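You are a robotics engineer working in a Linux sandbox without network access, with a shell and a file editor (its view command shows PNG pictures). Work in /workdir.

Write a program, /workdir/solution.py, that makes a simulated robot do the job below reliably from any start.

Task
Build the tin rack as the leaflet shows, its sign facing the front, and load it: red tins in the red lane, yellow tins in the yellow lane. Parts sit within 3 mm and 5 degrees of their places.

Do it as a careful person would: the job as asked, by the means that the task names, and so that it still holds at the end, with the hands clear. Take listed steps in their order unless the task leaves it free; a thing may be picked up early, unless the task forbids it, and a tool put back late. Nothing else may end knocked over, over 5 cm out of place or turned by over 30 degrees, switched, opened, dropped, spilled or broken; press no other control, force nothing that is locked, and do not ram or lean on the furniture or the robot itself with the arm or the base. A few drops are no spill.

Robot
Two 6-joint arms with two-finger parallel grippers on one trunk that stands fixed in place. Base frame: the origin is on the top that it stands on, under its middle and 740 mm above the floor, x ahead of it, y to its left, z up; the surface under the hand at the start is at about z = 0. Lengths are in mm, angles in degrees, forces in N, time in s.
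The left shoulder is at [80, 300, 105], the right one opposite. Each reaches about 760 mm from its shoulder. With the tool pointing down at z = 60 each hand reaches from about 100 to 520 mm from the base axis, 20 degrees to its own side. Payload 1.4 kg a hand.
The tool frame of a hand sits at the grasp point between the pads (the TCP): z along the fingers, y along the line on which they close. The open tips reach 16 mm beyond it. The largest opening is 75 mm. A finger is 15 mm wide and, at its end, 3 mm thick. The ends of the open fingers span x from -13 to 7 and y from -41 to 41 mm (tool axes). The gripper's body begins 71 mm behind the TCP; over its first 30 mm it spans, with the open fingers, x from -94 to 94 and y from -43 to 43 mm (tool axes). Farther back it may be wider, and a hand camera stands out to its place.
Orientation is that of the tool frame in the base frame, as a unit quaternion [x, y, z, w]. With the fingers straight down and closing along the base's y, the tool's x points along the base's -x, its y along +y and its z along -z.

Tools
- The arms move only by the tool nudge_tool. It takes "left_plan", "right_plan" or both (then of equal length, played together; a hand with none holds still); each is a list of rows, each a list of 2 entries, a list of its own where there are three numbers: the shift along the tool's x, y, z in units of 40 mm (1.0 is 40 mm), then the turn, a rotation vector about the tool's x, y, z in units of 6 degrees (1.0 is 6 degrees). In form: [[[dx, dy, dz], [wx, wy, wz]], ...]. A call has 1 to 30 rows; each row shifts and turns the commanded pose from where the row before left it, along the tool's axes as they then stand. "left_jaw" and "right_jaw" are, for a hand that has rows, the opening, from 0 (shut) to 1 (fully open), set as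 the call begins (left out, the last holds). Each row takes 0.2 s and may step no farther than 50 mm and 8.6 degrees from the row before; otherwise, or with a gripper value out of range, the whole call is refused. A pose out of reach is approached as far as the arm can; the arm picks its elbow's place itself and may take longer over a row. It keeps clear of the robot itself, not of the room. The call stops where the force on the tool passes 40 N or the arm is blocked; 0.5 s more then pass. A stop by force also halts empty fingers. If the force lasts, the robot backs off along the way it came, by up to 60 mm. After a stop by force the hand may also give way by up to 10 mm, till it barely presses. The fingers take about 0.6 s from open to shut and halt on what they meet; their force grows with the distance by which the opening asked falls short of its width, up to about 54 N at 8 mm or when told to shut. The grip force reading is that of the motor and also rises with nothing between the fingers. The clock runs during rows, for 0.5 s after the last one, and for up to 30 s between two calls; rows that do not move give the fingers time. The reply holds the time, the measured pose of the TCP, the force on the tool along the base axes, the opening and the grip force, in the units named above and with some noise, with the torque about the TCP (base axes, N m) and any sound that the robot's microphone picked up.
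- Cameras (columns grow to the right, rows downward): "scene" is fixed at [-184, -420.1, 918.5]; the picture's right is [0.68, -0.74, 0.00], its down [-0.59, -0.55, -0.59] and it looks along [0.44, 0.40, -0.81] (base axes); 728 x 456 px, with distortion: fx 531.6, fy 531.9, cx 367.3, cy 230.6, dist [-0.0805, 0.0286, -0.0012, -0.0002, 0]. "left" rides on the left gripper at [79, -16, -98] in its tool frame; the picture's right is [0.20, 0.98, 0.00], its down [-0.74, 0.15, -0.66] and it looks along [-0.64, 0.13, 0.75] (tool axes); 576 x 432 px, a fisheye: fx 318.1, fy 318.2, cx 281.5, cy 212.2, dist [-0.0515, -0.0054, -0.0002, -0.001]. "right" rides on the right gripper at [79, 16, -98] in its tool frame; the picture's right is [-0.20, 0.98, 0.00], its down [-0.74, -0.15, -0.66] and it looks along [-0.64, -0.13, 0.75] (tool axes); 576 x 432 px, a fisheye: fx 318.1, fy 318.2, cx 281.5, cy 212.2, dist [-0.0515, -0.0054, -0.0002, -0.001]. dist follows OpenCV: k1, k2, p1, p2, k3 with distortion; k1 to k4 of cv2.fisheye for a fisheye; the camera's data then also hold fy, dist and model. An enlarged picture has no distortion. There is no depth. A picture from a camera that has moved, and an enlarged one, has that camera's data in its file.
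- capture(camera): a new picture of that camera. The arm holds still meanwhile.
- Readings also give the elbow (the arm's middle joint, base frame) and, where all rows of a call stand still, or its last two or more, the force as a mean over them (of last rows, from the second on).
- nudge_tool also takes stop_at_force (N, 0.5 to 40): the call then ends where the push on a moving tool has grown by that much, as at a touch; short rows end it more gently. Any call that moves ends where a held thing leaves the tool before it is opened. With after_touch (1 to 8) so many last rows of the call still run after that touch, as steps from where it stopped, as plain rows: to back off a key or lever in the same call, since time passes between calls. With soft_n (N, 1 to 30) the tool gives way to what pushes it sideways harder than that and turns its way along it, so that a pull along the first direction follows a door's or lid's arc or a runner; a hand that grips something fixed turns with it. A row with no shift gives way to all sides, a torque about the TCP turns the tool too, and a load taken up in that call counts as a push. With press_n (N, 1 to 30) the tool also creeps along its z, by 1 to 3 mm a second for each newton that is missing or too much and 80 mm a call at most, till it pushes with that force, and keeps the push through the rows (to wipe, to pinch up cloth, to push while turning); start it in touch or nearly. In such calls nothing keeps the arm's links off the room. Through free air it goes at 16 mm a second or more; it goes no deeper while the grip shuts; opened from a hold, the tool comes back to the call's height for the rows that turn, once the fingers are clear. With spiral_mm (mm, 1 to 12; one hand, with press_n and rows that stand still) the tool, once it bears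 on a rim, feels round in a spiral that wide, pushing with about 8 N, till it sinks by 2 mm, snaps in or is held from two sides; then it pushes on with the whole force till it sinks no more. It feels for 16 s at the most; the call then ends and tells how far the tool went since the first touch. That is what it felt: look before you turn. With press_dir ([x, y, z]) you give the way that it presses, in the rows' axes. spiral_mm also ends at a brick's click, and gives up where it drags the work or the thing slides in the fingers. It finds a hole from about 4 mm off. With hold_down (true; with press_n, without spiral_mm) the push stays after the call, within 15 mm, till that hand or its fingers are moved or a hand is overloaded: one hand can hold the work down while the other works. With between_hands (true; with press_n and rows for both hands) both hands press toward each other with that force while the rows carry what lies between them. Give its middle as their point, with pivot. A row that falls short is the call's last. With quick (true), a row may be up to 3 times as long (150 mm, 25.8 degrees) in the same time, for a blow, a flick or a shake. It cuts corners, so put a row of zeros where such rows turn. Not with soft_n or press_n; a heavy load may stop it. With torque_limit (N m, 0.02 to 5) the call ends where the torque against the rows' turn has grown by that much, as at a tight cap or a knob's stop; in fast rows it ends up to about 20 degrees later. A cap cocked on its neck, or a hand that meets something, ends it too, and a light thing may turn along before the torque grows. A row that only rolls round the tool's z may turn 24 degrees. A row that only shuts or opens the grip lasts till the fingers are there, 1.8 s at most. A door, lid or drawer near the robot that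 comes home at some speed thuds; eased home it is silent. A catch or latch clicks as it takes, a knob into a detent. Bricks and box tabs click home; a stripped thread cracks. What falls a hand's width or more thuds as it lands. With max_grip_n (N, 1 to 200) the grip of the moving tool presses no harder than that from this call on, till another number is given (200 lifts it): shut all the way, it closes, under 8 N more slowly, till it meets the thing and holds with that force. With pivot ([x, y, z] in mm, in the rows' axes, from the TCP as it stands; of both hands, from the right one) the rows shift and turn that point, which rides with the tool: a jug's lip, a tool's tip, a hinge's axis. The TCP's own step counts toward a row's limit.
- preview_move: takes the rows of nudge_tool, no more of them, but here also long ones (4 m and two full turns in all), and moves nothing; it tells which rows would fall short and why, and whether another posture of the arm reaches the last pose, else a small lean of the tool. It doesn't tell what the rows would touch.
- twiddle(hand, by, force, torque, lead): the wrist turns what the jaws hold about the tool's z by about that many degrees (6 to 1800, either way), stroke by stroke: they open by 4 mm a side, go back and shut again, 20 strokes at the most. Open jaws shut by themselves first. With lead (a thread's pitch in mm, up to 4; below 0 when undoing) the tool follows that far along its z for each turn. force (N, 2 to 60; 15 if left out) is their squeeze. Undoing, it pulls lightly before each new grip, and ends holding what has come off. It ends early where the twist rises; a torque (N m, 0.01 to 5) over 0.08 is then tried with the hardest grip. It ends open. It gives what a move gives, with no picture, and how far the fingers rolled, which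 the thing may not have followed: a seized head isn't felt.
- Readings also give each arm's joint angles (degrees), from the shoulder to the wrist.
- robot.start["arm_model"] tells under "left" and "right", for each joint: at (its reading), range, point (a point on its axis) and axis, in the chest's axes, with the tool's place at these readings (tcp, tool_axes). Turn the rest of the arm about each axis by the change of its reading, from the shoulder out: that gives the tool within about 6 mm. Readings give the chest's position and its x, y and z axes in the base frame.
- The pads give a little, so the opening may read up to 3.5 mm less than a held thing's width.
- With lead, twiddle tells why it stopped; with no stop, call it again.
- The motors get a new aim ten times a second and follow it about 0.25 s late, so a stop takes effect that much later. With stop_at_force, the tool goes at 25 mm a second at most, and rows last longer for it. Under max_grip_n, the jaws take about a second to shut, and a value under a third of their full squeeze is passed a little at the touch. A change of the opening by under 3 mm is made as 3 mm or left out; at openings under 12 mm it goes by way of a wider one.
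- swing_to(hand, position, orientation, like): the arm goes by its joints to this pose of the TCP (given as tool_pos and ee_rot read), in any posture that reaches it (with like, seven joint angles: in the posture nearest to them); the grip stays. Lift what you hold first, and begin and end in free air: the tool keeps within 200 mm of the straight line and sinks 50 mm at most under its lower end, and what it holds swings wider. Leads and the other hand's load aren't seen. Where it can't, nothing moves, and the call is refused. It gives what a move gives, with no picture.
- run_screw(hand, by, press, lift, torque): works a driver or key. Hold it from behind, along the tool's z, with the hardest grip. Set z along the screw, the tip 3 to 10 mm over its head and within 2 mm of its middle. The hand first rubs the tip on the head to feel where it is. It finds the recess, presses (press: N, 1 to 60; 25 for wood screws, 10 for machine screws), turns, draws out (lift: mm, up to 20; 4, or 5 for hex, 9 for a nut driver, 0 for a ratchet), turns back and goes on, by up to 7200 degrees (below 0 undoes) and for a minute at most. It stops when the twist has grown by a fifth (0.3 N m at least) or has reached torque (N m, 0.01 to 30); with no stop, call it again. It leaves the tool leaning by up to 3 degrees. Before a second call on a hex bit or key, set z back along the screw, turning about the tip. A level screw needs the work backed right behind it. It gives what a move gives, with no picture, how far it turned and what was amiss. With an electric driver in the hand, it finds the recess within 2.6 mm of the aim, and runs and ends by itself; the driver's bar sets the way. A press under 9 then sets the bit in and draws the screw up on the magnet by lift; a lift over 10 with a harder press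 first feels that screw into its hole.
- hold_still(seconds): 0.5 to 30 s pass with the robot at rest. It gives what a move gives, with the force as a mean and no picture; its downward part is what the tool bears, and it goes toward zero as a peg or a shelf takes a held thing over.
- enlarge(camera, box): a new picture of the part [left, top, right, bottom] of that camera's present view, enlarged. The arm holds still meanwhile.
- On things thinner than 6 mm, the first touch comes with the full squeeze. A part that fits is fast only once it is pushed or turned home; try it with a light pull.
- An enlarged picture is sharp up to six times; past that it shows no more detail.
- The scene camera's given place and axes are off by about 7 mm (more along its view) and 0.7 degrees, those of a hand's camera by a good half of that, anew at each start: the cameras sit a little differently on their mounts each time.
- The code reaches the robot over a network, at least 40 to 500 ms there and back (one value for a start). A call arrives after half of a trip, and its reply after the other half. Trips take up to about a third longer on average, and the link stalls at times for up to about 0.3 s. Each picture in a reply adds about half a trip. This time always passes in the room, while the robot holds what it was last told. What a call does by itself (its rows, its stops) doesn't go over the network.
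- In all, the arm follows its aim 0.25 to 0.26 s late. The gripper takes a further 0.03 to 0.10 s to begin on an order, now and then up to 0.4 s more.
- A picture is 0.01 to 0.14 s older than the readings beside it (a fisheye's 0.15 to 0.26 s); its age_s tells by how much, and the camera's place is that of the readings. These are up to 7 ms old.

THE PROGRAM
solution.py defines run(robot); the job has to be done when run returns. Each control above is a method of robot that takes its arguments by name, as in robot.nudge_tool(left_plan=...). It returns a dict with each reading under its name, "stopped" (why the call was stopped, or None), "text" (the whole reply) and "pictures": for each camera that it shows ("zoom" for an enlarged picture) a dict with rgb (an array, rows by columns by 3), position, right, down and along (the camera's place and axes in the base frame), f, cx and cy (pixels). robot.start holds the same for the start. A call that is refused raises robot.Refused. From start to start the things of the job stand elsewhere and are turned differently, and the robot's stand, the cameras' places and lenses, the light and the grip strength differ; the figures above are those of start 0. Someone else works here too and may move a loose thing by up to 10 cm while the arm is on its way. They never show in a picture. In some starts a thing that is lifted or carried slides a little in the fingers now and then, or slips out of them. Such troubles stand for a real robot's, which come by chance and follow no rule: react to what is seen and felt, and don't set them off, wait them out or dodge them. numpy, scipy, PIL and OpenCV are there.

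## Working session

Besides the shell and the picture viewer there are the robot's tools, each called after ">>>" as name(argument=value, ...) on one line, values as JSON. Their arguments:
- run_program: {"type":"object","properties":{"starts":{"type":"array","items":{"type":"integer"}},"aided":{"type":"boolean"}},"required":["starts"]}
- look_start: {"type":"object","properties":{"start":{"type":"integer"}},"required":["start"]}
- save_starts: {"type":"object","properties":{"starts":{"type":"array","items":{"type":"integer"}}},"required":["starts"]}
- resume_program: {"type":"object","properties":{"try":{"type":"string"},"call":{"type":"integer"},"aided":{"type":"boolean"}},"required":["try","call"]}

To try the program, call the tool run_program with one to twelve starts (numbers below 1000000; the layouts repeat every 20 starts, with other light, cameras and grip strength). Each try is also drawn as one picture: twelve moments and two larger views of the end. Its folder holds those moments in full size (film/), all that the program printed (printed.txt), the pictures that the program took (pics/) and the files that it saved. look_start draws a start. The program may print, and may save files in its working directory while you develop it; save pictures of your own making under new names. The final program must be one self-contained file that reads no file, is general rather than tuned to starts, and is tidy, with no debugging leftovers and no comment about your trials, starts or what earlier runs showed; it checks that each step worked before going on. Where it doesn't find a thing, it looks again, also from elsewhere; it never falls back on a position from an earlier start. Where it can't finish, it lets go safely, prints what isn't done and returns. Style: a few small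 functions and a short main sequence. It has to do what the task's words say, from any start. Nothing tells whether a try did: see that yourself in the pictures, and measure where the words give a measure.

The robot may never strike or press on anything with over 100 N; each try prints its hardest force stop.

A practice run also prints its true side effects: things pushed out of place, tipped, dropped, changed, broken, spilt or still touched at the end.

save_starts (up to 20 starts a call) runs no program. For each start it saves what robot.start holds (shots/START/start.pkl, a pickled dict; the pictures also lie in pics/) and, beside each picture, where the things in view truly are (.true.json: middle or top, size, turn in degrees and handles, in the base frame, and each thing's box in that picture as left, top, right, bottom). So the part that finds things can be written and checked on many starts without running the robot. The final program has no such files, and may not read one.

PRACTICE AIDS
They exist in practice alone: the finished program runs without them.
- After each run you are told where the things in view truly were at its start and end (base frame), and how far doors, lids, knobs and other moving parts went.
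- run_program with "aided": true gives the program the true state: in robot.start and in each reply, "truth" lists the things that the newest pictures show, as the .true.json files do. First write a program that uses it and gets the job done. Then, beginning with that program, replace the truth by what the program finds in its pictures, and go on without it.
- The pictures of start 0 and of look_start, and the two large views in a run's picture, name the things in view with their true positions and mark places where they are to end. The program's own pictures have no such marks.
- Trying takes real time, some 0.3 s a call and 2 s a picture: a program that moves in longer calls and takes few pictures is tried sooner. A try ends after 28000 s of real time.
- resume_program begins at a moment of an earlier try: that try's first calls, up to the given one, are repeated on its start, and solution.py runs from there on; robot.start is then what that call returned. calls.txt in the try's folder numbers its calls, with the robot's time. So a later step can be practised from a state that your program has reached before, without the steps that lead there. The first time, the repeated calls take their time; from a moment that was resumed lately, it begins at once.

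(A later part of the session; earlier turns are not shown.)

```bash
cd /workdir; python3 build.py final; cat src/a_geom.py src/b_shapes.py src/c_vision.py | grep -v '^\s*log('
```

```text
"""Build the tin rack as its leaflet shows and load it.

The hand cameras find the parts by fitting the edges of their shapes. The same fits tell the errors of the arms,
so that a held part can be lined up with its seat, lowered lightly into it and then seen to be there.
Lengths are in mm, angles in degrees; poses are 4 x 4 matrices.
"""
from collections import namedtuple
from contextlib import suppress
from functools import lru_cache, partial
from itertools import islice, permutations, product

import cv2
import numpy as np
from scipy.linalg import block_diag, eigh
from scipy.sparse.csgraph import dijkstra
from scipy.spatial import ConvexHull
from scipy.spatial.distance import cdist
from scipy.spatial.transform import Rotation as Rot


# ---------------------------------------------------------------- poses

X, Y, Z = np.eye(3)


def shift(x=0.0, y=0.0, z=0.0):
    T = np.eye(4)
    T[:3, 3] = x, y, z
    return T


def turn(axis, degrees):
    T = np.eye(4)
    T[:3, :3] = cv2.Rodrigues(np.radians(degrees) * np.asarray(axis, float))[0]
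    return T


def pose_of(v):
    """Pose from [x, y, z in mm, rotation vector in degrees]."""
    return shift(*v[:3]) @ turn(v[3:6], 1.0)


def vector_of(T):
    return np.r_[T[:3, 3], Rot.from_matrix(T[:3, :3]).as_rotvec(degrees=True)]


def inv(T):
    return np.linalg.inv(T)


def apply(T, points):
    return np.asarray(points, float) @ T[:3, :3].T + T[:3, 3]


def heading(T):
    return np.degrees(np.arctan2(T[1, 0], T[0, 0]))


def wrap(degrees):
    return (degrees + 180.0) % 360.0 - 180.0


def first(option):
    return option[0]


def blend(A, B, s):
    """The pose a share s of the way from A to B."""
    return A @ pose_of(s * vector_of(inv(A) @ B))


# ---------------------------------------------------------------- the build of an arm

DOWN = turn(Y, 180)
SHOULDER = {"left": np.array([60.0, 300.0, 105.0]), "right": np.array([60.0, -300.0, 105.0])}
SHOULDER_OUT, UPPER_ARM, FOREARM, FOREARM_BEND, WRIST = 20.0, 264.05, 252.2, 13.75, 74.0
HAND = np.array([44.0, 0.0, 166.3])
LIMITS = np.array([[-140, 140], [-88, 118], [28, 175], [-88, 88], [-88, 88], [-118, 118]], float)


def links(side, q):
    """The frames after each joint; the last is the tool's."""
    steps = [shift(*SHOULDER[side]) @ turn(Z, q[0]),
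             shift(x=SHOULDER_OUT) @ turn(Y, q[1]),
             shift(z=UPPER_ARM) @ turn(Y, q[2] - FOREARM_BEND),
             shift(z=FOREARM) @ turn(Y, q[3] + FOREARM_BEND - 180),
             shift(z=-WRIST) @ turn(X, q[4]),
             turn(Z, q[5]) @ DOWN @ shift(*HAND)]
    for i in range(1, 6):
        steps[i] = steps[i - 1] @ steps[i]
    return steps


def tool_at(side, q):
    return links(side, q)[-1]


def joints_for(side, T):
    """Joint angles that give the tool pose T, and the degrees left to the nearest limit."""
    w = apply(T, -HAND) - SHOULDER[side]
    yaw = np.degrees(np.arctan2(w[1], w[0]))
    M = turn(Z, -yaw) @ T @ DOWN
    pitch, roll = np.arctan2(M[0, 2], M[2, 2]), np.arcsin(np.clip(-M[1, 2], -1, 1))
    spin = np.arctan2(M[1, 0], M[1, 1])
    r = np.hypot(w[0], w[1]) + WRIST * np.sin(pitch) - SHOULDER_OUT
    h = w[2] + WRIST * np.cos(pitch)
    c = (r * r + h * h - UPPER_ARM ** 2 - FOREARM ** 2) / (2 * UPPER_ARM * FOREARM)
    bend = np.arccos(np.clip(c, -1, 1))
    lean = np.arctan2(r, h) - np.arctan2(FOREARM * np.sin(bend), UPPER_ARM + FOREARM * np.cos(bend))
    lean, bend, pitch, roll, spin = np.degrees([lean, bend, pitch, roll, spin])
    q = np.array([yaw, lean, bend + FOREARM_BEND, pitch + 180 - lean - bend - FOREARM_BEND, roll, spin])
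    return q, room_of(q)


def within_limits(q, spare):
    return np.clip(q, LIMITS[:, 0] + spare, LIMITS[:, 1] - spare)


def room_of(q):
    return min((q - LIMITS[:, 0]).min(), (LIMITS[:, 1] - q).min())


# ---------------------------------------------------------------- shapes of the parts

TOP, BOARD, PITCH, WALL_Y, RAMP_Y, SIGN_Y = 21.0, 9.0, 80.0, 9.5, 5.5, -111.85
FOOT, TAB, LOW, HIGH, NOTCH = 3.0, 9.3, 59.2, 83.0, 92.0
RAMP_LOW, RAMP_HIGH, TIN_R, LABEL_R, LABEL = 16.0, 32.0, 26.5, 26.0, 30.5
SLOPE = (RAMP_HIGH - RAMP_LOW) / 152
RIM_R, RIM_X, BEAD = 26.5, 35.0, 1.3
FINGER_FRONT = [(6.07, 3.56, 12), (6.32, 4.8, 4), (6.58, 6.18, -5), (6.83, 7.7, -14), (7.08, 11.25, -23),
                (7.33, 14.72, -32), (7.59, 18.21, -41), (7.84, 21.69, -50)]
FINGER_BACK = [(-9.52, 12), (-14.87, 6), (-19.75, 0), (-25.05, -8), (-30.44, -16), (-37.53, -26)]
FINGER_CUTS = [(-7, 3, 16), (-20, 5.5, 0), (-29, 7.7, -14), (-48, 18, -40), (-80, 25, -68)]


def hull(points):
    """The bounding planes (outward normal, offset) of the convex solid round the points."""
    return np.unique(ConvexHull(points).equations.round(5), axis=0)


def corners(xs, ys, zs):
    return np.array([(x, y, z) for x in xs for y in ys for z in zs], float)


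def dots(a, b, step):
    n = max(1, int(np.linalg.norm(np.subtract(b, a)) / step))
    return a + (np.arange(n)[:, None] + 0.5) / n * np.subtract(b, a)


class Shape:
    """A thing in its own frame: x along its length, z up.

    edges: rows of point, direction and the normals of the two faces that meet there, each as long
    as its face is wide. solids: convex pieces. rim: points for keeping clear. painted: how far from
    its middle the faces have its colour.
    """

    def __init__(self, name, colour=None):
        self.name, self.colour, self.painted, self.round, self.thickness = name, colour, 0.0, False, 0.0
        self.edges, self.solids, self.rim = np.zeros((0, 12)), [], np.zeros((0, 3))

    def edge(self, a, b, face, other, step=3.0):
        along = np.subtract(b, a) / np.linalg.norm(np.subtract(b, a))
        self.edges = np.vstack([self.edges] + [np.r_[p, along, face, other] for p in dots(a, b, step)])

    def outline(self, x0, x1, y0, y1, z):
        ring = [(x0, y0, z), (x1, y0, z), (x1, y1, z), (x0, y1, z)]
        for a, b in zip(ring, ring[1:] + ring[:1]):
            self.edge(a, b, 99 * Z, 99 * Z, 4.0)

    def solid(self, points):
        self.solids.append(hull(points))
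        self.rim = np.vstack([self.rim, points])
        return self

    def foot(self, length, inset):
        """The tapered lowest millimetres of a part that goes into the base. Its edges count only as outlines."""
        signs = np.array([(-1, -1, 0), (1, -1, 0), (1, 1, 0), (-1, 1, 0)])
        upper = signs * (length / 2, self.thickness / 2, 0) + FOOT * Z
        lower = upper - signs * (*inset, 0) - FOOT * Z
        for i, out in enumerate((-X, -Y, X, Y)):
            taper = (FOOT * out - inset[i % 2] * Z) / 99
            self.edge(upper[i - 1], upper[i], 9 * out, taper)
            self.edge(lower[i - 1], lower[i], -Z, taper)
        return self.solid(np.vstack([upper, lower]))

    def add(self, other, T):
        turned = (other.edges.reshape(-1, 4, 3) @ T[:3, :3].T).reshape(-1, 12)
        self.edges = np.vstack([self.edges, turned + np.r_[T[:3, 3], np.zeros(9)]])
        self.solids += [planes @ inv(T) for planes in other.solids]
        self.rim = np.vstack([self.rim, apply(T, other.rim)])


def prism(name, colour, profile, thickness, pieces):
    """A board cut to an anticlockwise profile in x and z; pieces are convex parts of that profile."""
    shape, half = Shape(name, colour), thickness / 2 * Y
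    shape.painted, shape.thickness = np.inf, thickness
    ring = np.array([(x, 0, z) for x, z in profile], float)
    sides = np.roll(ring, -1, 0) - ring
    faces = np.cross(Y, sides)
    for i, (a, side, face) in enumerate(zip(ring, sides, faces)):
        if np.linalg.norm(side) > 5 and not a[2] == a[2] + side[2] == FOOT:
            for s in (-1, 1):
                shape.edge(a + s * half, a + side + s * half, 25 * s * Y, face * thickness / np.linalg.norm(face))
        sharp = np.cross(sides[i - 1], side)[1] < -0.5 * np.linalg.norm(side) * np.linalg.norm(sides[i - 1])
        if sharp and a[2] != FOOT:
            shape.edge(a - 0.8 * half, a + 0.8 * half, faces[i - 1], face, 2.0)
        shape.rim = np.vstack([shape.rim, dots(a - half, a + side - half, 20), dots(a + half, a + side + half, 20)])
    for piece in pieces:
        shape.solid([(x, y, z) for x, z in piece for y in (-half[1], half[1])])
    return shape


def notch(x, mouth, depth):
    """A notch with a lead-in, run through from +x to -x when it is cut downward (depth below 0)."""
    s = -np.sign(depth)
    side = [(5.3, mouth), (3.45, mouth - s * 4), (3.45, mouth + depth)]
    return [(x + s * w, z) for w, z in side] + [(x - s * w, z) for w, z in side[::-1]]


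def box2(x0, x1, z0, z1):
    return [(x0, z0), (x1, z0), (x1, z1), (x0, z1)]


def base_shape():
    shape = Shape("base", "blue").solid(corners((-100, 100), (-122, 122), (0, TOP)))
    shape.thickness = PITCH - 35.4
    shape.rim = np.vstack([shape.rim, corners((-100, 100), range(-117, 118, 6), [0]),
                           corners(range(-96, 97, 6), (-122, 122), [0])])
    shape.outline(-100, 100, -122.2, 122, TOP)
    shape.outline(-70.6, 70.6, SIGN_Y - 1.8, SIGN_Y + 1.8, TOP)
    for x in (-PITCH, 0, PITCH):
        shape.outline(x - 3.4, x + 3.4, WALL_Y - 85.9, WALL_Y + 85.9, TOP)
    for x in (-PITCH / 2, PITCH / 2):
        shape.outline(x - 17.7, x + 17.7, RAMP_Y - 76.7, RAMP_Y + 76.7, TOP)
        shape.outline(x - 30.2, x + 30.2, -102.9, -76.5, TOP)
    return shape


def wall_shape():
    profile = ([(-85, FOOT), (85, FOOT), (85, TAB), (105, TAB), (105, HIGH)] + notch(NOTCH, HIGH, -12)
               + [(74, HIGH), (-66, LOW)] + notch(-NOTCH, LOW, -12) + [(-105, LOW), (-105, TAB), (-85, TAB)])
    pieces = [box2(-85, 85, FOOT, TAB + 1), box2(-105, 105, TAB, LOW),
              [(-66, LOW), (105, LOW - 1), (105, HIGH), (74, HIGH)]]
    return prism("wall", "wood", profile, 6, pieces).foot(170, (1.5, 1.5))


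def bar_shape():
    notches = [point for x in (-PITCH, 0, PITCH) for point in notch(x, 0, 16)]
    return prism("cross bar", "green", [(-98, 0)] + notches + [(98, 0), (98, 36), (-98, 36)], 6, [box2(-98, 98, 0, 36)])


def sign_shape():
    """The sign is mostly seen edge-on, so the short edges across it get more samples."""
    shape = prism("sign", "cream", box2(-70, 70, FOOT, 36), 3, [box2(-70, 70, FOOT, 36)]).foot(140, (1.5, 0.7))
    across = shape.edges[abs(shape.edges[:, 4]) > 0.9]
    shape.edges = np.vstack([shape.edges] + [across + np.r_[y * Y, np.zeros(9)] for y in (-0.6, -0.3, 0.3, 0.6)])
    return shape


def ramp_shape():
    profile = [(-76, FOOT), (76, FOOT), (76, RAMP_HIGH), (-76, RAMP_LOW)]
    return prism("ramp", "brown", profile, 34, [profile]).foot(152, (1.5, 1.5))


def tin_shape(colour):
    """A tin about its middle; its edges are those of the paper label and the outlines of its two beads."""
    shape = Shape(colour + " tin", colour)
    shape.painted, shape.round, shape.thickness = LABEL + 1, True, 2 * TIN_R
    out = [np.array([0, np.cos(a), np.sin(a)]) for a in np.radians(np.arange(0, 360, 7.5))]
    for before, n, after in zip(np.roll(out, 1, 0), out, np.roll(out, -1, 0)):
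        shape.edge(LABEL_R * n - LABEL * X, LABEL_R * n + LABEL * X, (before + n) / 99, (n + after) / 99)
        for s in (-1, 1):
            shape.edge(LABEL_R * n + s * LABEL * X, LABEL_R * after + s * LABEL * X, 8 * n, 8 * n)
            across = [np.cos(a) * n + np.sin(a) * s * X for a in np.radians(np.arange(-15, 76, 15))]
            for inner, m, outer in zip(across[::2], across[1::2], across[2::2]):
                point = (RIM_R - BEAD) * n + (RIM_X - BEAD) * s * X + BEAD * m
                shape.edge(point + before - after, point + after - before, inner / 99, outer / 99, 9.0)
    return shape.solid([LABEL_R * n + x * X for n in out[::3] for x in (-35, 35)])


def board_shape(loaded):
    """The parts board with its rails, bare or with the six plates standing in them."""
    shape = Shape("parts board", "green").solid(corners((-140, 140), (-135, 135), (0, BOARD)))
    shape.outline(-140, 140, -135, 135, BOARD)
    for plate, y in PLATES:
        shape.solid(corners((-60, 60), (y - 8, y + 8), (0, BOARD + (20 if plate is WALL else 12))))
        if loaded:
            shape.add(plate, shift(0, y, BOARD))
    return shape


@lru_cache(None)
def hand_shape(opening):
    """The gripper in the tool frame; its edges are the fingers' outlines."""
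    shape = Shape("hand")
    for s in (-1, 1):
        front = [(x, s * (opening / 2 + t), z) for x, t, z in FINGER_FRONT]
        back = [(x, s * (opening / 2 + 0.7), z) for x, z in FINGER_BACK]
        for line in (front, back):
            for a, b in zip(line, line[1:]):
                shape.edge(a, b, 0 * Z, 0 * Z, 2.5)
        cuts = [corners((x, 7), (s * opening / 2, s * (opening / 2 + t)), [z]) for x, t, z in FINGER_CUTS]
        for a, b in zip(cuts, cuts[1:]):
            shape.solid(np.vstack([a, (a + b) / 2, b]))
    shape.solid(corners((-86, -40, 8), (-50, -25, 0, 25, 50), (-68, -110)))
    shape.rim = np.vstack([shape.rim, CAMERA_BOX, corners((-80, -8), (-35, 35), (-150, -200))])
    return shape


CAMERA_BOX = corners((65, 95), (-30, 0, 30), (-84, -112))
BASE, WALL, BAR, SIGN, RAMP = base_shape(), wall_shape(), bar_shape(), sign_shape(), ramp_shape()
TINS = {colour: tin_shape(colour) for colour in ("red", "yellow")}
PLATES = [(SIGN, -115), (BAR, -69), (BAR, -23), (WALL, 23), (WALL, 69), (WALL, 115)]
KIT, BARE_BOARD = board_shape(True), board_shape(False)


# ---------------------------------------------------------------- pictures and edges

COLOURS = {"blue": [(-1, 1, 0.06), (0, 1, -0.14)],
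           "green": [(-1, 0, 0.12), (0, -1, 0.16)],
           "red": [(1, 0.7, 0.36)],
           "yellow": [(-1.5, -1, 0.42), (1, 0, 0.0)],
           "brown": [(1, 0.45, 0.09), (0, -1, 0.26), (-1, -0.7, -0.3)],
           "wood": [(0, -1, 0.24), (1, 0, 0.02), (0, 1, -1.2)],
           "cream": [(1, 0, -0.08), (-1, 0, -0.35), (0, 1, -0.5), (0, -1, 0.0)]}
EDGE_NOISE, FIT_FLOOR = 0.8, np.diag([0.1, 0.1, 0.1, 0.04, 0.04, 0.04]) ** 2

# Of count edge samples in view, a share matches; support: that share for the direction that is least pinned down;
# cover: how much of the shape is in view.
Fit = namedtuple("Fit", "pose information gradient share support count cover")


def sample(image, uv):
    uv = uv.astype(np.float32)
    return cv2.remap(image, uv[..., 0], uv[..., 1], cv2.INTER_LINEAR, borderMode=cv2.BORDER_REPLICATE)


def likeness(rgb, colour):
    """From 0 to 1, how well pixels lie within a colour's bounds on log red over green and log blue over green."""
    r, g, b = np.moveaxis(np.log(rgb + 2), -1, 0)
    inside = np.min([u * (r - g) + v * (b - g) - bound for u, v, bound in COLOURS[colour]], 0)
    return np.clip(inside / 0.08 + 0.5, 0, 1) * (rgb.max(-1) > 10)


class Picture:
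    """A picture of a hand camera, whole (fisheye) or enlarged (no distortion)."""

    def __init__(self, data, eye):
        self.eye = eye
        self.image = cv2.GaussianBlur(data["rgb"].astype(np.float32), (0, 0), 0.7)
        self.f, self.centre = np.array([data["f"], data.get("fy", data["f"])]), np.array([data["cx"], data["cy"]])
        self.dist = data["dist"] if data.get("model") == "fisheye" else None
        self.pose = shift(*data["position"])
        self.pose[:3, :3] = Rot.from_matrix(np.c_[data["right"], data["down"], data["along"]]).as_matrix()

    def project(self, points):
        r = np.hypot(points[..., 0], points[..., 1]) + 1e-9
        a = np.minimum(np.arctan2(r, points[..., 2]), 1.4)
        radius = np.tan(a) if self.dist is None else a * np.polyval(np.r_[self.dist[::-1], 1], a * a)
        return points[..., :2] * (radius / r)[..., None] * self.f + self.centre

    def shows(self, points):
        uv = self.project(points)
        inside = (uv > 4).all(-1) & (uv < np.array(self.image.shape[1::-1]) - 5).all(-1)
        return inside & (points[..., 2] > 0.54 * np.linalg.norm(points, axis=-1))


def hidden(points, solids):
    """Which points, in the camera's frame, lie behind one of the solids: (pose, planes, margin) each."""
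    covered = np.zeros(len(points), bool)
    for T, planes, margin in solids:
        normals = planes[:, :3] @ T[:3, :3].T
        at_lens = planes[:, 3] - normals @ T[:3, 3] - margin
        slope = points @ normals.T + 1e-12
        reach = -at_lens / slope
        covered |= np.where(slope < 0, reach, 0).max(1) < np.minimum(np.where(slope > 0, reach, 1).min(1), 1)
    return covered


def facing_edges(picture, shape, M):
    """The edge samples that would show if nothing were in the way, with the shape at M in the camera's frame."""
    edges = shape.edges
    to_lens = inv(M)[:3, 3] - edges[:, :3]
    scale = picture.f[0] / (to_lens ** 2).sum(1)
    a, b = (to_lens * edges[:, 6:9]).sum(1) * scale, (to_lens * edges[:, 9:]).sum(1) * scale
    edges = edges[(a * b <= 0) | (np.minimum(a, b) > 3)]
    own = [] if shape.name == "hand" else [(M, planes, -0.4) for planes in shape.solids]
    return edges[~hidden(apply(M, edges[:, :3]), own)]


def seen_edges(picture, shape, M, solids):
    edges = facing_edges(picture, shape, M)
    edges = edges[picture.shows(apply(M, edges[:, :3]))]
    return edges[~hidden(apply(M, edges[:, :3]), solids)]


def edge_motion(picture, M, edges):
    """Each edge sample's pixel, the way along and across it, and how a small move of the shape shifts it across."""
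    points = apply(M, edges[:, :3])
    uv = picture.project(points)
    G = np.stack([picture.project(points + 0.1 * M[:3, i]) - uv for i in range(3)], -1) * 10
    along = np.einsum("nij,nj->ni", G, edges[:, 3:6])
    along /= np.linalg.norm(along, axis=1, keepdims=True) + 1e-9
    across = along[:, ::-1] * [-1, 1]
    g = np.einsum("ni,nij->nj", across, G)
    return uv, along, across, np.c_[g, np.radians(np.cross(edges[:, :3], g))]


def edge_profiles(picture, shape, M, edges, reach, step):
    """Contrast across each edge sample, counting only where the shape's colour is on the inner side."""
    uv, along, across, J = edge_motion(picture, M, edges)
    offsets = np.arange(-reach - step, reach + 1.1 * step, step)
    line = uv[:, None] + offsets[:, None] * across[:, None]
    colours = sum(sample(picture.image, line + a * along[:, None]) for a in (-1.5, 0, 1.5)) / 3
    contrast = np.linalg.norm(colours[:, 2:] - colours[:, :-2], axis=2) / (2 * step)
    if shape.painted:
        to_lens, faces = inv(M)[:3, 3] - edges[:, :3], (edges[:, 6:9], edges[:, 9:])
        outline = (to_lens * faces[0]).sum(1) * (to_lens * faces[1]).sum(1) < 0
        outward = (J[:, :3] * sum(n / np.linalg.norm(n, axis=1, keepdims=True) for n in faces)).sum(1) * outline
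        before, after = (likeness(sample(picture.image, line[:, 1:-1] + d * across[:, None]), shape.colour)
                         for d in (-2, 2))
        coloured = np.maximum(before * (outward >= 0)[:, None], after * (outward <= 0)[:, None])
        contrast *= np.where(abs(edges[:, :1]) < shape.painted, 0.1 + 0.9 * coloured, 0.5)
    return offsets[1:-1], contrast, J


def search_pose(picture, shape, guess, cov, solids, rng):
    """The pose with the most contrast along the shape's edges, among ever closer random draws."""
    M, root, W = guess, np.linalg.cholesky(cov), inv(cov)
    for _ in range(6):
        edges = seen_edges(picture, shape, M, solids)
        edges = edges[::len(edges) // 250 + 1]
        if len(edges) < 8:
            break
        _, contrast, J = edge_profiles(picture, shape, M, edges, 60, 1.0)
        spread = np.sqrt(((J @ root) ** 2).sum(1).mean())
        if spread < 0.5:
            break
        blur = np.clip(spread / 4, 0.7, 4)
        gain = cv2.GaussianBlur(contrast / (contrast + 8), (1, 2 * int(3 * blur) + 1)[::-1], blur)
        gain -= cv2.blur(gain, (2 * int(4 * blur) + 5, 1))
        draws = np.vstack([np.zeros(6), rng.standard_normal((3000, 6)) @ root.T])
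        score = gain[np.arange(len(J)), np.clip(np.rint(draws @ J.T).astype(int) + 60, 0, 120)].mean(1)
        total = draws + vector_of(inv(guess) @ M)
        M = M @ pose_of(draws[np.argmax(score - 0.002 / blur * ((total @ W) * total).sum(1))])
        root = root @ np.linalg.cholesky(inv(np.eye(6) + root.T @ J.T @ J @ root / len(J) / (0.3 * spread) ** 2))
    return M


def refine_pose(picture, shape, M, guess, cov, solids):
    """Robust least squares from the shape's edges to the nearest edges of the picture."""
    W = inv(cov)
    for reach in (4, 3, 2, 2):
        edges = seen_edges(picture, shape, M, solids)
        if len(edges) < 8:
            return Fit(guess, np.zeros((6, 6)), np.zeros(6), 0.0, 0.0, 0, 0.0)
        offsets, contrast, J = edge_profiles(picture, shape, M, edges, reach + 1, 0.5)
        inner = contrast[:, 1:-1]
        peaks = inner * (inner >= contrast[:, :-2]) * (inner >= contrast[:, 2:])
        k = (peaks * np.exp(-0.5 * (offsets[1:-1] / reach) ** 2)).argmax(1) + 1
        a, b, c = (contrast[np.arange(len(k)), k + i] for i in (-1, 0, 1))
        found = offsets[k] + np.clip(0.25 * (a - c) / np.minimum(a - 2 * b + c, -1e-6), -0.5, 0.5)
        strength = b / (b + 8) * (peaks.max(1) > 2.5)
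        step, start = np.zeros(6), vector_of(inv(guess) @ M)
        for _ in range(6):
            w = strength / (1 + ((found - J @ step) / (0.25 * reach + 0.1)) ** 2) ** 2 / EDGE_NOISE ** 2
            H = J.T @ (J * w[:, None])
            step = np.linalg.solve(H + W, J.T @ (w * found) - W @ start)
        M = M @ pose_of(step)
    error = found - J @ step
    within = max(1.6 if shape.round else 1, 0.3 * np.median(np.linalg.norm(J[:, :3], axis=1)))
    hits = (abs(error) < within) & (strength > 0)
    floor = 1.5 * np.mean(J[:, :3] ** 2) * np.eye(6)
    support = eigh(J[hits].T @ J[hits] + floor, J.T @ J + floor, eigvals_only=True)[0]
    cover = len(edges) / len(facing_edges(picture, shape, M))
    return Fit(M, H, J.T @ (w * error), hits.mean(), support, len(edges), cover)


def merit(fit):
    return (2 * fit.share + fit.support) / 3 * fit.cover ** 0.3


def surprise(fit, guess, cov):
    """The square of the fit's distance from the guess, in standard deviations."""
    off = vector_of(inv(guess) @ fit.pose)
    return off @ inv(cov + 9 * FIT_FLOOR) @ off


def sound(fit, least, sure=0.95):
    """Enough edges match, and either they pin the pose down in every direction or nearly all of them match."""
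    return fit.count >= 20 and fit.share >= least and (fit.support >= 0.3 or fit.share >= sure)


def fit_shape(picture, shape, guess, cov, solids):
    """The best of several fits. With a wide doubt they set out from poses drawn at random.

    Long edges match anywhere along their length, so a poor fit is also slid along the shape's axes.
    """
    refine = lambda start: refine_pose(picture, shape, start, guess, cov, solids)
    fine = lambda fit: min(fit.share, fit.support + 0.3) >= 0.86
    rng, fits, wide = np.random.default_rng(0), [refine(guess)], np.trace(cov[3:, 3:]) > 100
    while len(fits) < 2 or len(fits) < (24 if wide else 5) and not any(map(fine, fits)):
        start = guess @ pose_of(rng.multivariate_normal(np.zeros(6), cov)) if wide and len(fits) > 1 else guess
        fits.append(refine(search_pose(picture, shape, start, cov * (0.3 if wide else 1), solids, rng)))
    best = max(fits, key=merit)
    for axis in (X, Y):
        if best.count and not fine(best):
            slides = np.arange(3, 3 * np.sqrt(axis @ cov[:3, :3] @ axis) + 1, 3)
            fits = [refine(best.pose @ shift(*way * slide * axis)) for slide in slides for way in (1, -1)]
            best = max([best] + fits, key=lambda fit: merit(fit) - 0.003 * surprise(fit, guess, cov))
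    return best


def sightings(picture, camera, solids, colour, patches, level):
    """Places and headings, best first, where rectangles (y, length, width) at a height stand out in a colour."""
    xs, ys = np.arange(60, 740, 4), np.arange(-640, 700, 4)
    points = apply(inv(camera), corners(xs, ys, [level]))
    likely = likeness(sample(picture.image, picture.project(points).reshape(len(xs), -1, 2)), colour)
    clear = picture.shows(points) & ~hidden(points, solids) & (np.linalg.norm(points, axis=1) < 700)
    view = np.where(clear.reshape(likely.shape), likely, 0.25).astype(np.float32)
    near, scores = corners(*[np.arange(-180, 181, 4)] * 2, [0]), []
    for yaw in range(0, 180, 5):
        x, y, _ = apply(turn(Z, -yaw), near).T.reshape(3, 91, 91)
        outside = np.min([np.maximum(abs(x) - length / 2, abs(y - at) - width / 2) for at, length, width in patches], 0)
        inner, ring = outside <= 0, (outside > 5) & (outside < 18)
        scores.append(cv2.filter2D(view, -1, inner / inner.sum() - ring / ring.sum()))
    best, yaws, found = np.max(scores, 0), 5 * np.argmax(scores, 0), []
    while best.max() > 0.25 and len(found) < 6:
        i, j = np.unravel_index(best.argmax(), best.shape)
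        found.append(shift(xs[i], ys[j]) @ turn(Z, yaws[i, j]))
        x, y, _ = abs(apply(inv(found[-1]), corners(xs, ys, [0])).T.reshape(3, *best.shape))
        best[(x < 0.7 * patches[0][1]) & (y < max(0.7 * patches[0][2], 20))] = 0
    return found
```

```bash
cd /workdir; cat src/d_world.py src/e_arm.py src/f_plan.py | grep -v '^\s*log('
```

```text
# ---------------------------------------------------------------- what is known of arms and parts

class World:
    """One Kalman filter over the arms' errors and the poses of the parts."""

    def __init__(self, robot):
        self.robot, self.x, self.P, self.parts, self.troubles = robot, np.zeros(0), np.zeros((0, 0)), [], 0
        self.left, self.right = Arm(self, "left"), Arm(self, "right")
        self.arms, self.surroundings = (self.left, self.right), standing_things()

    def unknowns(self, sigmas):
        index = len(self.x) + np.arange(len(sigmas))
        self.x, self.P = np.r_[self.x, np.zeros(len(sigmas))], block_diag(self.P, np.diag(np.square(sigmas)))
        return index

    def forget(self, index, keep, sigmas):
        """Keep only a share of what is known of some unknowns, and add new doubt."""
        keep = np.broadcast_to(keep, len(index))
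        self.x[index] *= keep
        self.P[index] *= keep[:, None]
        self.P[:, index] *= keep
        self.P[index, index] += np.square(sigmas)

    def linearise(self, relation, index, x):
        M = relation(x)
        J = np.zeros((6, len(x)))
        for i in index:
            J[:, i] = vector_of(inv(M) @ relation(x + 0.01 * (np.arange(len(x)) == i))) * 100
        return M, J

    def relation(self, eye, thing):
        index = np.unique(np.r_[eye.chain(), eye.mount_error, thing.chain()])
        return lambda x: inv(eye.camera(x)) @ thing.pose(x), index

    def expect(self, eye, thing):
        """The pose of a thing in a hand camera's frame, and its covariance."""
        M, J = self.linearise(*self.relation(eye, thing), self.x)
        return M, J @ self.P @ J.T + 1e-4 * np.eye(6)

    def learn(self, eye, thing, fit):
        damp = inv(np.eye(6) + fit.information @ FIT_FLOOR)
        H, g, x = damp @ fit.information, damp @ fit.gradient, self.x
        for _ in range(3):
            M, J = self.linearise(*self.relation(eye, thing), x)
            K = self.P @ J.T @ inv(np.eye(6) + H @ J @ self.P @ J.T)
            x = self.x + K @ (g - H @ (vector_of(inv(fit.pose) @ M) - J @ (x - self.x)))
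        P = self.P - K @ H @ J @ self.P
        self.x, self.P = x, (P + P.T) / 2

    def blockers(self, eye, *things):
        """The solids that may hide some things from a camera, in that camera's frame."""
        to_camera = inv(eye.camera())
        others = [other for other in self.parts + list(self.arms) if other not in things and other.known]
        margins = [1.5 if other in self.arms else 0.0 if other.shape is BASE else 0.8 for other in others]
        poses = [to_camera @ other.pose() for other in others]
        solids = [(T, planes, m) for other, T, m in zip(others, poses, margins) for planes in other.shape.solids]
        return solids + [(to_camera, planes, 0.0) for planes in eye.other.limbs()]

    def measure(self, thing, picture):
        return fit_shape(picture, thing.shape, *self.expect(picture.eye, thing), self.blockers(picture.eye, thing))

    def match(self, thing, picture, least, sure):
        """Fit a thing in a picture and learn from a sound fit. Gives whether it is sound, a score and its weight."""
        fit = self.measure(thing, picture)
        good = sound(fit, least, sure) and surprise(fit, *self.expect(picture.eye, thing)) < 30
        if good:
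            self.learn(picture.eye, thing, fit)
        return good, (2 * fit.share + fit.support) / 3, min(fit.count, 50) + 1

    def see(self, thing, *pictures, least=0.6, doubts=(), sure=0.95):
        """Find a thing in pictures. If it fits poorly where expected, try each doubt and keep what fits best."""
        x, P = self.x.copy(), self.P.copy()
        good, scores, weights = zip(*[self.match(thing, picture, least, sure) for picture in pictures])
        best = np.average(scores, weights=weights) + (0.05 if any(good) else 0), any(good), self.x, self.P
        for sigmas, (leading, *others) in product(doubts, permutations(range(len(pictures)))):
            if best[0] > 0.75 and best[1]:
                break
            self.x, self.P = x.copy(), P.copy()
            thing.doubt(sigmas)
            good, score, _ = self.match(thing, pictures[leading], max(least, 0.72), sure)
            if good:
                scores = [score] + [self.match(thing, pictures[i], least, sure)[1] for i in others]
                score = np.average(scores, weights=np.take(weights, [leading, *others]))
                best = max(best, (score, True, self.x, self.P), key=first)
        _, seen, self.x, self.P = best
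        return seen


class Part:
    """A thing of the job. Its pose is kept relative to what carries it: the table, the base or a hand."""

    def __init__(self, world, shape):
        self.world, self.shape, self.known, self.parent, self.anchor = world, shape, False, None, np.eye(4)
        self.error, self.origin = world.unknowns(np.ones(6)), None
        world.parts.append(self)

    @property
    def contents(self):
        return [part for part in self.world.parts if part.parent is self]

    def chain(self):
        return np.r_[self.error, self.parent.chain()] if self.parent else self.error

    def pose(self, x=None):
        x = self.world.x if x is None else x
        return (self.parent.pose(x) if self.parent else np.eye(4)) @ self.anchor @ pose_of(x[self.error])

    def points(self):
        return apply(self.pose(), self.shape.rim)

    def put(self, T, sigmas, parent=None):
        """Start afresh from the pose T in the robot's frame."""
        self.known, self.parent, self.anchor = True, parent, inv(parent.pose()) @ T if parent else T
        self.world.forget(self.error, 0, sigmas)

    def doubt(self, sigmas):
        self.world.forget(self.error, 1, sigmas)


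# ---------------------------------------------------------------- moving an arm

PLAY = np.array([0.2, 0.25, 0.25, 0.2, 0.15, 0.2])
GIVE = np.array([0, 0.66, 0.72, 4.2, 4.2, 0])
RUN_UP = np.array([0.8, -0.8, 0.8, 0.8, -1.3, 1.2])


class Mishap(Exception):
    """A step did not go as planned."""


class Arm:
    """An arm with its gripper and camera. Poses are true ones: the joints' errors are allowed for."""
    known = True

    def __init__(self, world, side):
        self.world, self.side, self.q = world, side, None
        self.offset = world.unknowns([1.5, 1.5, 1.5, 1.5, 1.5, 3.5])
        self.play = world.unknowns(PLAY)
        self.mount_error = world.unknowns([2.5, 2.5, 4.5, 0.3, 0.3, 0.3])
        self.note(world.robot.start)
        self.park = self.aim = self.sent = self.q
        self.sag, self.way = np.zeros((2, 6))
        self.lens = Picture(world.robot.start["pictures"][side], self)
        self.mount = inv(tool_at(side, self.q)) @ self.lens.pose

    @property
    def other(self):
        return next(arm for arm in self.world.arms if arm is not self)

    @property
    def load(self):
        return next((part for part in self.world.parts if part.parent is self), None)

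    def load_points(self):
        """Points on what the hand holds, in the tool's frame."""
        return apply(inv(self.pose()) @ self.load.pose(), self.load.shape.rim) if self.load else np.zeros((0, 3))

    def note(self, reply):
        T = shift(*reply[self.side + "_tool_pos"])
        T[:3, :3] = Rot.from_quat(reply[self.side + "_ee_rot"]).as_matrix()
        self.moved_to(T)
        self.opening, self.upthrust = reply[self.side + "_finger_gap"], reply[self.side + "_wrist_force"][2]
        self.shape = hand_shape(round(self.opening * 2) / 2)

    def moved_to(self, reading):
        q = joints_for(self.side, reading)[0]
        if self.q is not None:
            travel = np.maximum(abs(q - self.q) - 0.1, 0)
            keep = np.exp(-travel / 15)
            self.world.forget(self.play, keep, np.hypot(PLAY * np.sqrt(1 - keep ** 2), 0.5 * np.minimum(travel, PLAY)))
        self.q = q

    def chain(self):
        return np.r_[self.offset, self.play]

    def errors(self, x=None):
        x = self.world.x if x is None else x
        return x[self.offset] + x[self.play]

    def pose(self, x=None):
        return tool_at(self.side, self.q + self.errors(x))

    def pose_at(self, q):
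        return tool_at(self.side, q + self.errors())

    def limbs(self):
        return limbs(self.side, self.q + self.errors())

    def camera(self, x=None):
        x = self.world.x if x is None else x
        return self.pose(x) @ self.mount @ pose_of(x[self.mount_error])

    def joints(self, T):
        """The readings at which the tool truly has the pose T."""
        return joints_for(self.side, T)[0] - self.errors()

    def nearest(self, T):
        """The same; but where the wrist can't bend that far the tool leans out, and out of reach it comes nearer."""
        for _ in range(60):
            q = self.joints(T)
            at, outward = shift(*T[:3, 3]), turn(Z, q[0])
            if q[2] < LIMITS[2, 0] + 2:
                T = shift(*-(0.3 + 0.25 * (LIMITS[2, 0] + 2 - q[2])) * outward[:3, 0]) @ T
            elif q[3] > LIMITS[3, 1] - 2.9:
                T = at @ turn(outward[:3, 1], 0.4 * (LIMITS[3, 1] - 3 - q[3])) @ inv(at) @ T
            else:
                break
        return within_limits(q, 2)

    def rows(self, path):
        """The rows that take the command through a list of joint readings."""
        poses = [tool_at(self.side, q) for q in [self.sent] + path]
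        steps = [vector_of(inv(a) @ b) for a, b in zip(poses, poses[1:])]
        return [[(v[:3] / 40).tolist(), (v[3:] / 6).tolist()] for v in steps]

    def allowance(self, q):
        """What the command needs beyond the readings q, for the joints' sag and for the weight of the base."""
        if not self.load or self.load.shape is not BASE:
            return self.sag
        return self.sag + GIVE * [(tool_at(self.side, q + step) - tool_at(self.side, q))[2, 3] for step in np.eye(6)]

    def follow(self, route, opening=None, touching=False):
        """Move by the joints through a list of readings, with the joints' sag and friction made up for."""
        jaw, commands = {} if opening is None else {self.side + "_jaw": opening / 75}, []
        for q in route:
            self.way, self.aim = np.where(abs(q - self.aim) > 0.03, np.sign(q - self.aim), self.way), q
            commands.append(within_limits(q + self.allowance(q) + friction_at(q) * self.way, 1))
        path = self.stations(commands)
        for i in range(0, len(path), 30):
            reply = self.world.robot.nudge_tool(**{self.side + "_plan": self.rows(path[i:i + 30])}, **jaw)
            for arm in self.world.arms:
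                arm.note(reply)
            self.sent = path[i:i + 30][-1]
            if reply["stopped"] or abs(self.q + self.allowance(self.q) - self.sent).max() > 6:
                self.halt(reply["stopped"] or "the arm fell short of its aim")
        if not touching:
            self.sag = np.clip(self.sag + 0.7 * (self.aim - self.q), -4, 4)

    def halt(self, why):
        """Give up the aim: the command rests where the arm is."""
        self.aim, self.sent, self.sag = self.q, self.q, np.zeros(6)
        raise Mishap(why)

    def stations(self, route):
        path = [self.sent]
        for q in route:
            path += stations(self.side, path[-1], q)
        return path[1:]

    def swing(self, route, **options):
        """The same, with a pause at the end to settle."""
        self.follow(route + route[-1:], **options)

    def line(self, T, step=15.0, **options):
        """Move the tool straight to the pose T."""
        here = self.pose_at(self.aim)
        n = int(np.linalg.norm(T[:3, 3] - here[:3, 3]) / step) + 1
        self.swing([self.nearest(blend(here, T, (i + 1) / n)) for i in range(n)], **options)

    def above(self, q):
        """How far the tool is above where it would be at the readings q."""
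        return (tool_at(self.side, self.q) - tool_at(self.side, q))[2, 3]

    def apart(self, a, b):
        """How far the load's places lie apart at two joint readings; height counts less."""
        off = apply(tool_at(self.side, a), self.load_points()) - apply(tool_at(self.side, b), self.load_points())
        return np.linalg.norm(off * (1, 1, 0.35), axis=1).max()

    def hover(self, goal):
        """Come down on the readings goal, each joint always from the same side, till the load is in place."""
        away = self.nearest(shift(z=10) @ self.pose_at(goal)) - goal
        away = np.where(abs(away) > abs(RUN_UP), away, np.where(abs(away) > 0.2, np.copysign(RUN_UP, away), RUN_UP))
        misses = []
        for within in (0.6, 0.8, 1.0, 1.2):
            self.swing([goal + away, goal + away, goal + away / 2, goal])
            misses.append(self.apart(self.q, goal))
            if misses[-1] < within:
                return
        if min(misses) > 4.5:
            self.halt("the arm is kept from its aim")

    def jaw(self, opening):
        """Open or shut the fingers with the arm at ease where it is."""
        self.aim, self.way = self.q, np.zeros(6)
        self.follow([self.q] * 3, opening, touching=True)

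    def snap(self, points=None):
        """A picture; given points, one enlarged round them."""
        robot = self.world.robot
        if points is None:
            picture = Picture(robot.capture(camera=self.side)["pictures"][self.side], self)
        else:
            size = np.array(self.lens.image.shape[1::-1])
            uv = np.clip(self.lens.project(apply(inv(self.camera()), points)), 0, size)
            half = np.clip(np.ptp(uv, axis=0).max() / 2 + 10, 45, 170)
            middle = np.clip((uv.min(0) + uv.max(0)) / 2, half, size - half)
            box = np.r_[middle - half, middle + half].tolist()
            picture = Picture(robot.enlarge(camera=self.side, box=box)["pictures"]["zoom"], self)
        self.moved_to(picture.pose @ inv(self.mount))
        return picture


def friction_at(q):
    """How many degrees the joints trail their command. For the shoulder that grows with the arm's reach."""
    reach = np.linalg.norm((links("left", q)[4][:3, 3] - SHOULDER["left"])[:2])
    return np.array([0.19, reach / 600, 0.46, 0.32, 0.32, 0.31])


def stations(side, a, b):
    """Joint readings from a (left out) to b, no more than 36 mm and 7.2 degrees apart at the tool."""
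    n = 1
    while True:
        path = [a + (b - a) * i / n for i in range(n + 1)]
        poses = [tool_at(side, q) for q in path]
        moves = np.array([vector_of(inv(p) @ q) for p, q in zip(poses, poses[1:])])
        worst = max(np.linalg.norm(moves[:, :3], axis=1).max() / 36, np.linalg.norm(moves[:, 3:], axis=1).max() / 7.2)
        if worst <= 1:
            return path[1:]
        n = int(n * worst) + 1


# ---------------------------------------------------------------- keeping clear

VIEW_ABOVE_AXIS = 19.0


class Obstacles:
    """All that an arm has to keep clear of, as convex solids in the robot's frame."""

    def __init__(self, arm, ignore=(), floor=0.0, more=()):
        world = arm.world
        solids = world.surroundings + list(more)
        if arm.other not in ignore:
            solids += arm.other.limbs() + [hull(apply(arm.other.pose(), arm.other.shape.rim))]
        for part in world.parts:
            if part.known and part.parent is not arm and part not in ignore:
                to_part = inv(part.pose())
                solids += [planes @ to_part for planes in part.shape.solids]
        self.arm, self.planes, self.floor = arm, np.vstack(solids), floor
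        self.starts = np.cumsum([0] + [len(planes) for planes in solids[:-1]])
        self.points = np.vstack([arm.shape.rim, arm.load_points()])

    def gap(self, T, points=None):
        """The least distance to an obstacle with the tool at T; below 0 inside one."""
        points = apply(T, self.points if points is None else points)
        outside = np.maximum.reduceat(self.planes[:, :3] @ points.T + self.planes[:, 3:], self.starts)
        return min(outside.min(), points[:, 2].min() - self.floor)

    def gap_at(self, q):
        return self.gap(self.arm.pose_at(q))


def limbs(side, q):
    """Convex solids round an arm's links and its camera."""
    cube, frames = corners(*[(-38, 38)] * 3), links(side, q)
    joints = [T[:3, 3] for T in frames[1:5]] + [apply(frames[-1], (-HAND[0], 0, -140))]
    solids = [np.vstack([a + cube, b + cube]) for a, b in zip(joints, joints[1:])] + [apply(frames[-1], CAMERA_BOX)]
    return [hull(points) for points in solids]


def standing_things(leaflet=None):
    """The camera mast, the arms' feet and the leaflet, given by the middle of its foot.

    Till that is known, a slab covers all the parts too.
    """
    x, y, wide = (440, 60, 330) if leaflet is None else (*leaflet, 240)
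    foot = np.vstack([corners((20, 134), (250, 362), (0, 115)), corners((20, 110), (250, 362), [160])])
    stand = np.vstack([corners((x + back, 750), (y - wide, y + wide), [z]) for back, z in ((0, 0), (160, 280))])
    solids = [corners((-200, 35), (-60, 60), (0, 900)), foot, foot * (1, -1, 1), stand]
    if leaflet is None:
        solids.append(corners((100, 700), (-600, 800), (0, 95)))
    return [hull(points) for points in solids]


def waypoint(arm, goal, size, rng):
    """Joint readings drawn at random above the direct way to the readings goal."""
    q = arm.q + (goal - arm.q) * np.clip(rng.uniform(-0.4, 1.4), 0, 1)
    if rng.random() < 0.5:
        return arm.nearest(shift(*size * rng.normal([0, 0, 100], 45)) @ arm.pose_at(q))
    return within_limits(q + size * rng.normal([0, -35, 20, 0, 0, 0], [6, 12, 22, 18, 8, 5]), 4)


def routes(arm, goal, clear):
    """Clear ways to the readings goal, the shortest first."""
    rng, nodes = np.random.default_rng(1), [arm.q, goal]

    @lru_cache(None)
    def passable(i, j):
        way = np.linspace(nodes[i], nodes[j], int(abs(nodes[j] - nodes[i]).max() / 2.5) + 2)
        return all(map(clear, rng.permutation(way)))

    if passable(0, 1):
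        yield [goal]
    nodes += filter(clear, [waypoint(arm, goal, size, rng) for size in np.linspace(0.15, 1, 120)])
    lengths = cdist(nodes, nodes) + 10
    lengths[0, 1] = 0
    while True:
        before, way = dijkstra(lengths, indices=0, return_predecessors=True)[1], [1]
        while way[0] > 0:
            way.insert(0, before[way[0]])
        if way[0] < 0:
            return
        legs = sorted(zip(way, way[1:]), key=min)
        blocked = next((leg for leg in legs if not passable(*leg)), None)
        if not blocked:
            yield [nodes[i] for i in way[1:]]
        lengths[blocked or (slice(None), way[1])] = 0


def in_reach(arm, route):
    path = arm.stations(route)
    preview = arm.world.robot.preview_move(**{arm.side + "_plan": arm.rows(path[::-(len(path) // 30 + 1)][::-1])})
    if "fall short" in preview["text"]: log("PREVIEW", preview["text"])
    return "fall short" not in preview["text"]


def travel(arm, goal, margin=25.0, **options):
    """Go by the joints to the readings goal, keeping clear by the margin except near both ends."""
    obstacles = Obstacles(arm)
    ends = [(tool_at(arm.side, q)[:3, 3], max(obstacles.gap_at(q), -3) - 2) for q in (arm.q, goal)]

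    def clear(q, share):
        at = tool_at(arm.side, q)[:3, 3]
        near_ends = [gap + share * 0.15 * np.linalg.norm(at - end) for end, gap in ends]
        return obstacles.gap_at(q) >= min(share * margin, *near_ends)

    for share in (1, 0.6, 0.3):
        for route in islice(routes(arm, goal, partial(clear, share=share)), 4):
            if in_reach(arm, route):
                return arm.swing(route, **options)
    raise Mishap("there is no clear way")


def vantages(arm, point, distance, bearing, steep, spread=20.0, margin=30.0, aside=0.0):
    """Costs and joint readings, best first, that bring the point into the free upper half of the picture."""
    rng, obstacles, options = np.random.default_rng(0), Obstacles(arm), []
    for _ in range(2000):
        slant, reach = rng.uniform(5, 65), distance * rng.uniform(0.7, 1.2)
        sight = shift(*point) @ turn(Z, bearing + rng.uniform(-spread, spread)) @ turn(Y, 180 - slant)
        lens = sight @ turn(Z, rng.uniform(0, 180)) @ shift(z=-reach)
        T = lens @ turn(Y, rng.uniform(-aside, aside)) @ turn(X, -VIEW_ABOVE_AXIS) @ inv(arm.mount)
        q = arm.joints(T)
        if room_of(q) > 6 and np.linalg.norm(T[:2, 3] - SHOULDER[arm.side][:2]) > 190:
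            cost = abs(slant - steep) / 30 + 3 * abs(reach / distance - 1)
            options.append((cost + np.linalg.norm(q - arm.q) / 200 + abs(q[4]) / 100, T, q))
    options.sort(key=first)
    return ((cost, q) for cost, T, q in options if obstacles.gap(T) > margin)
```

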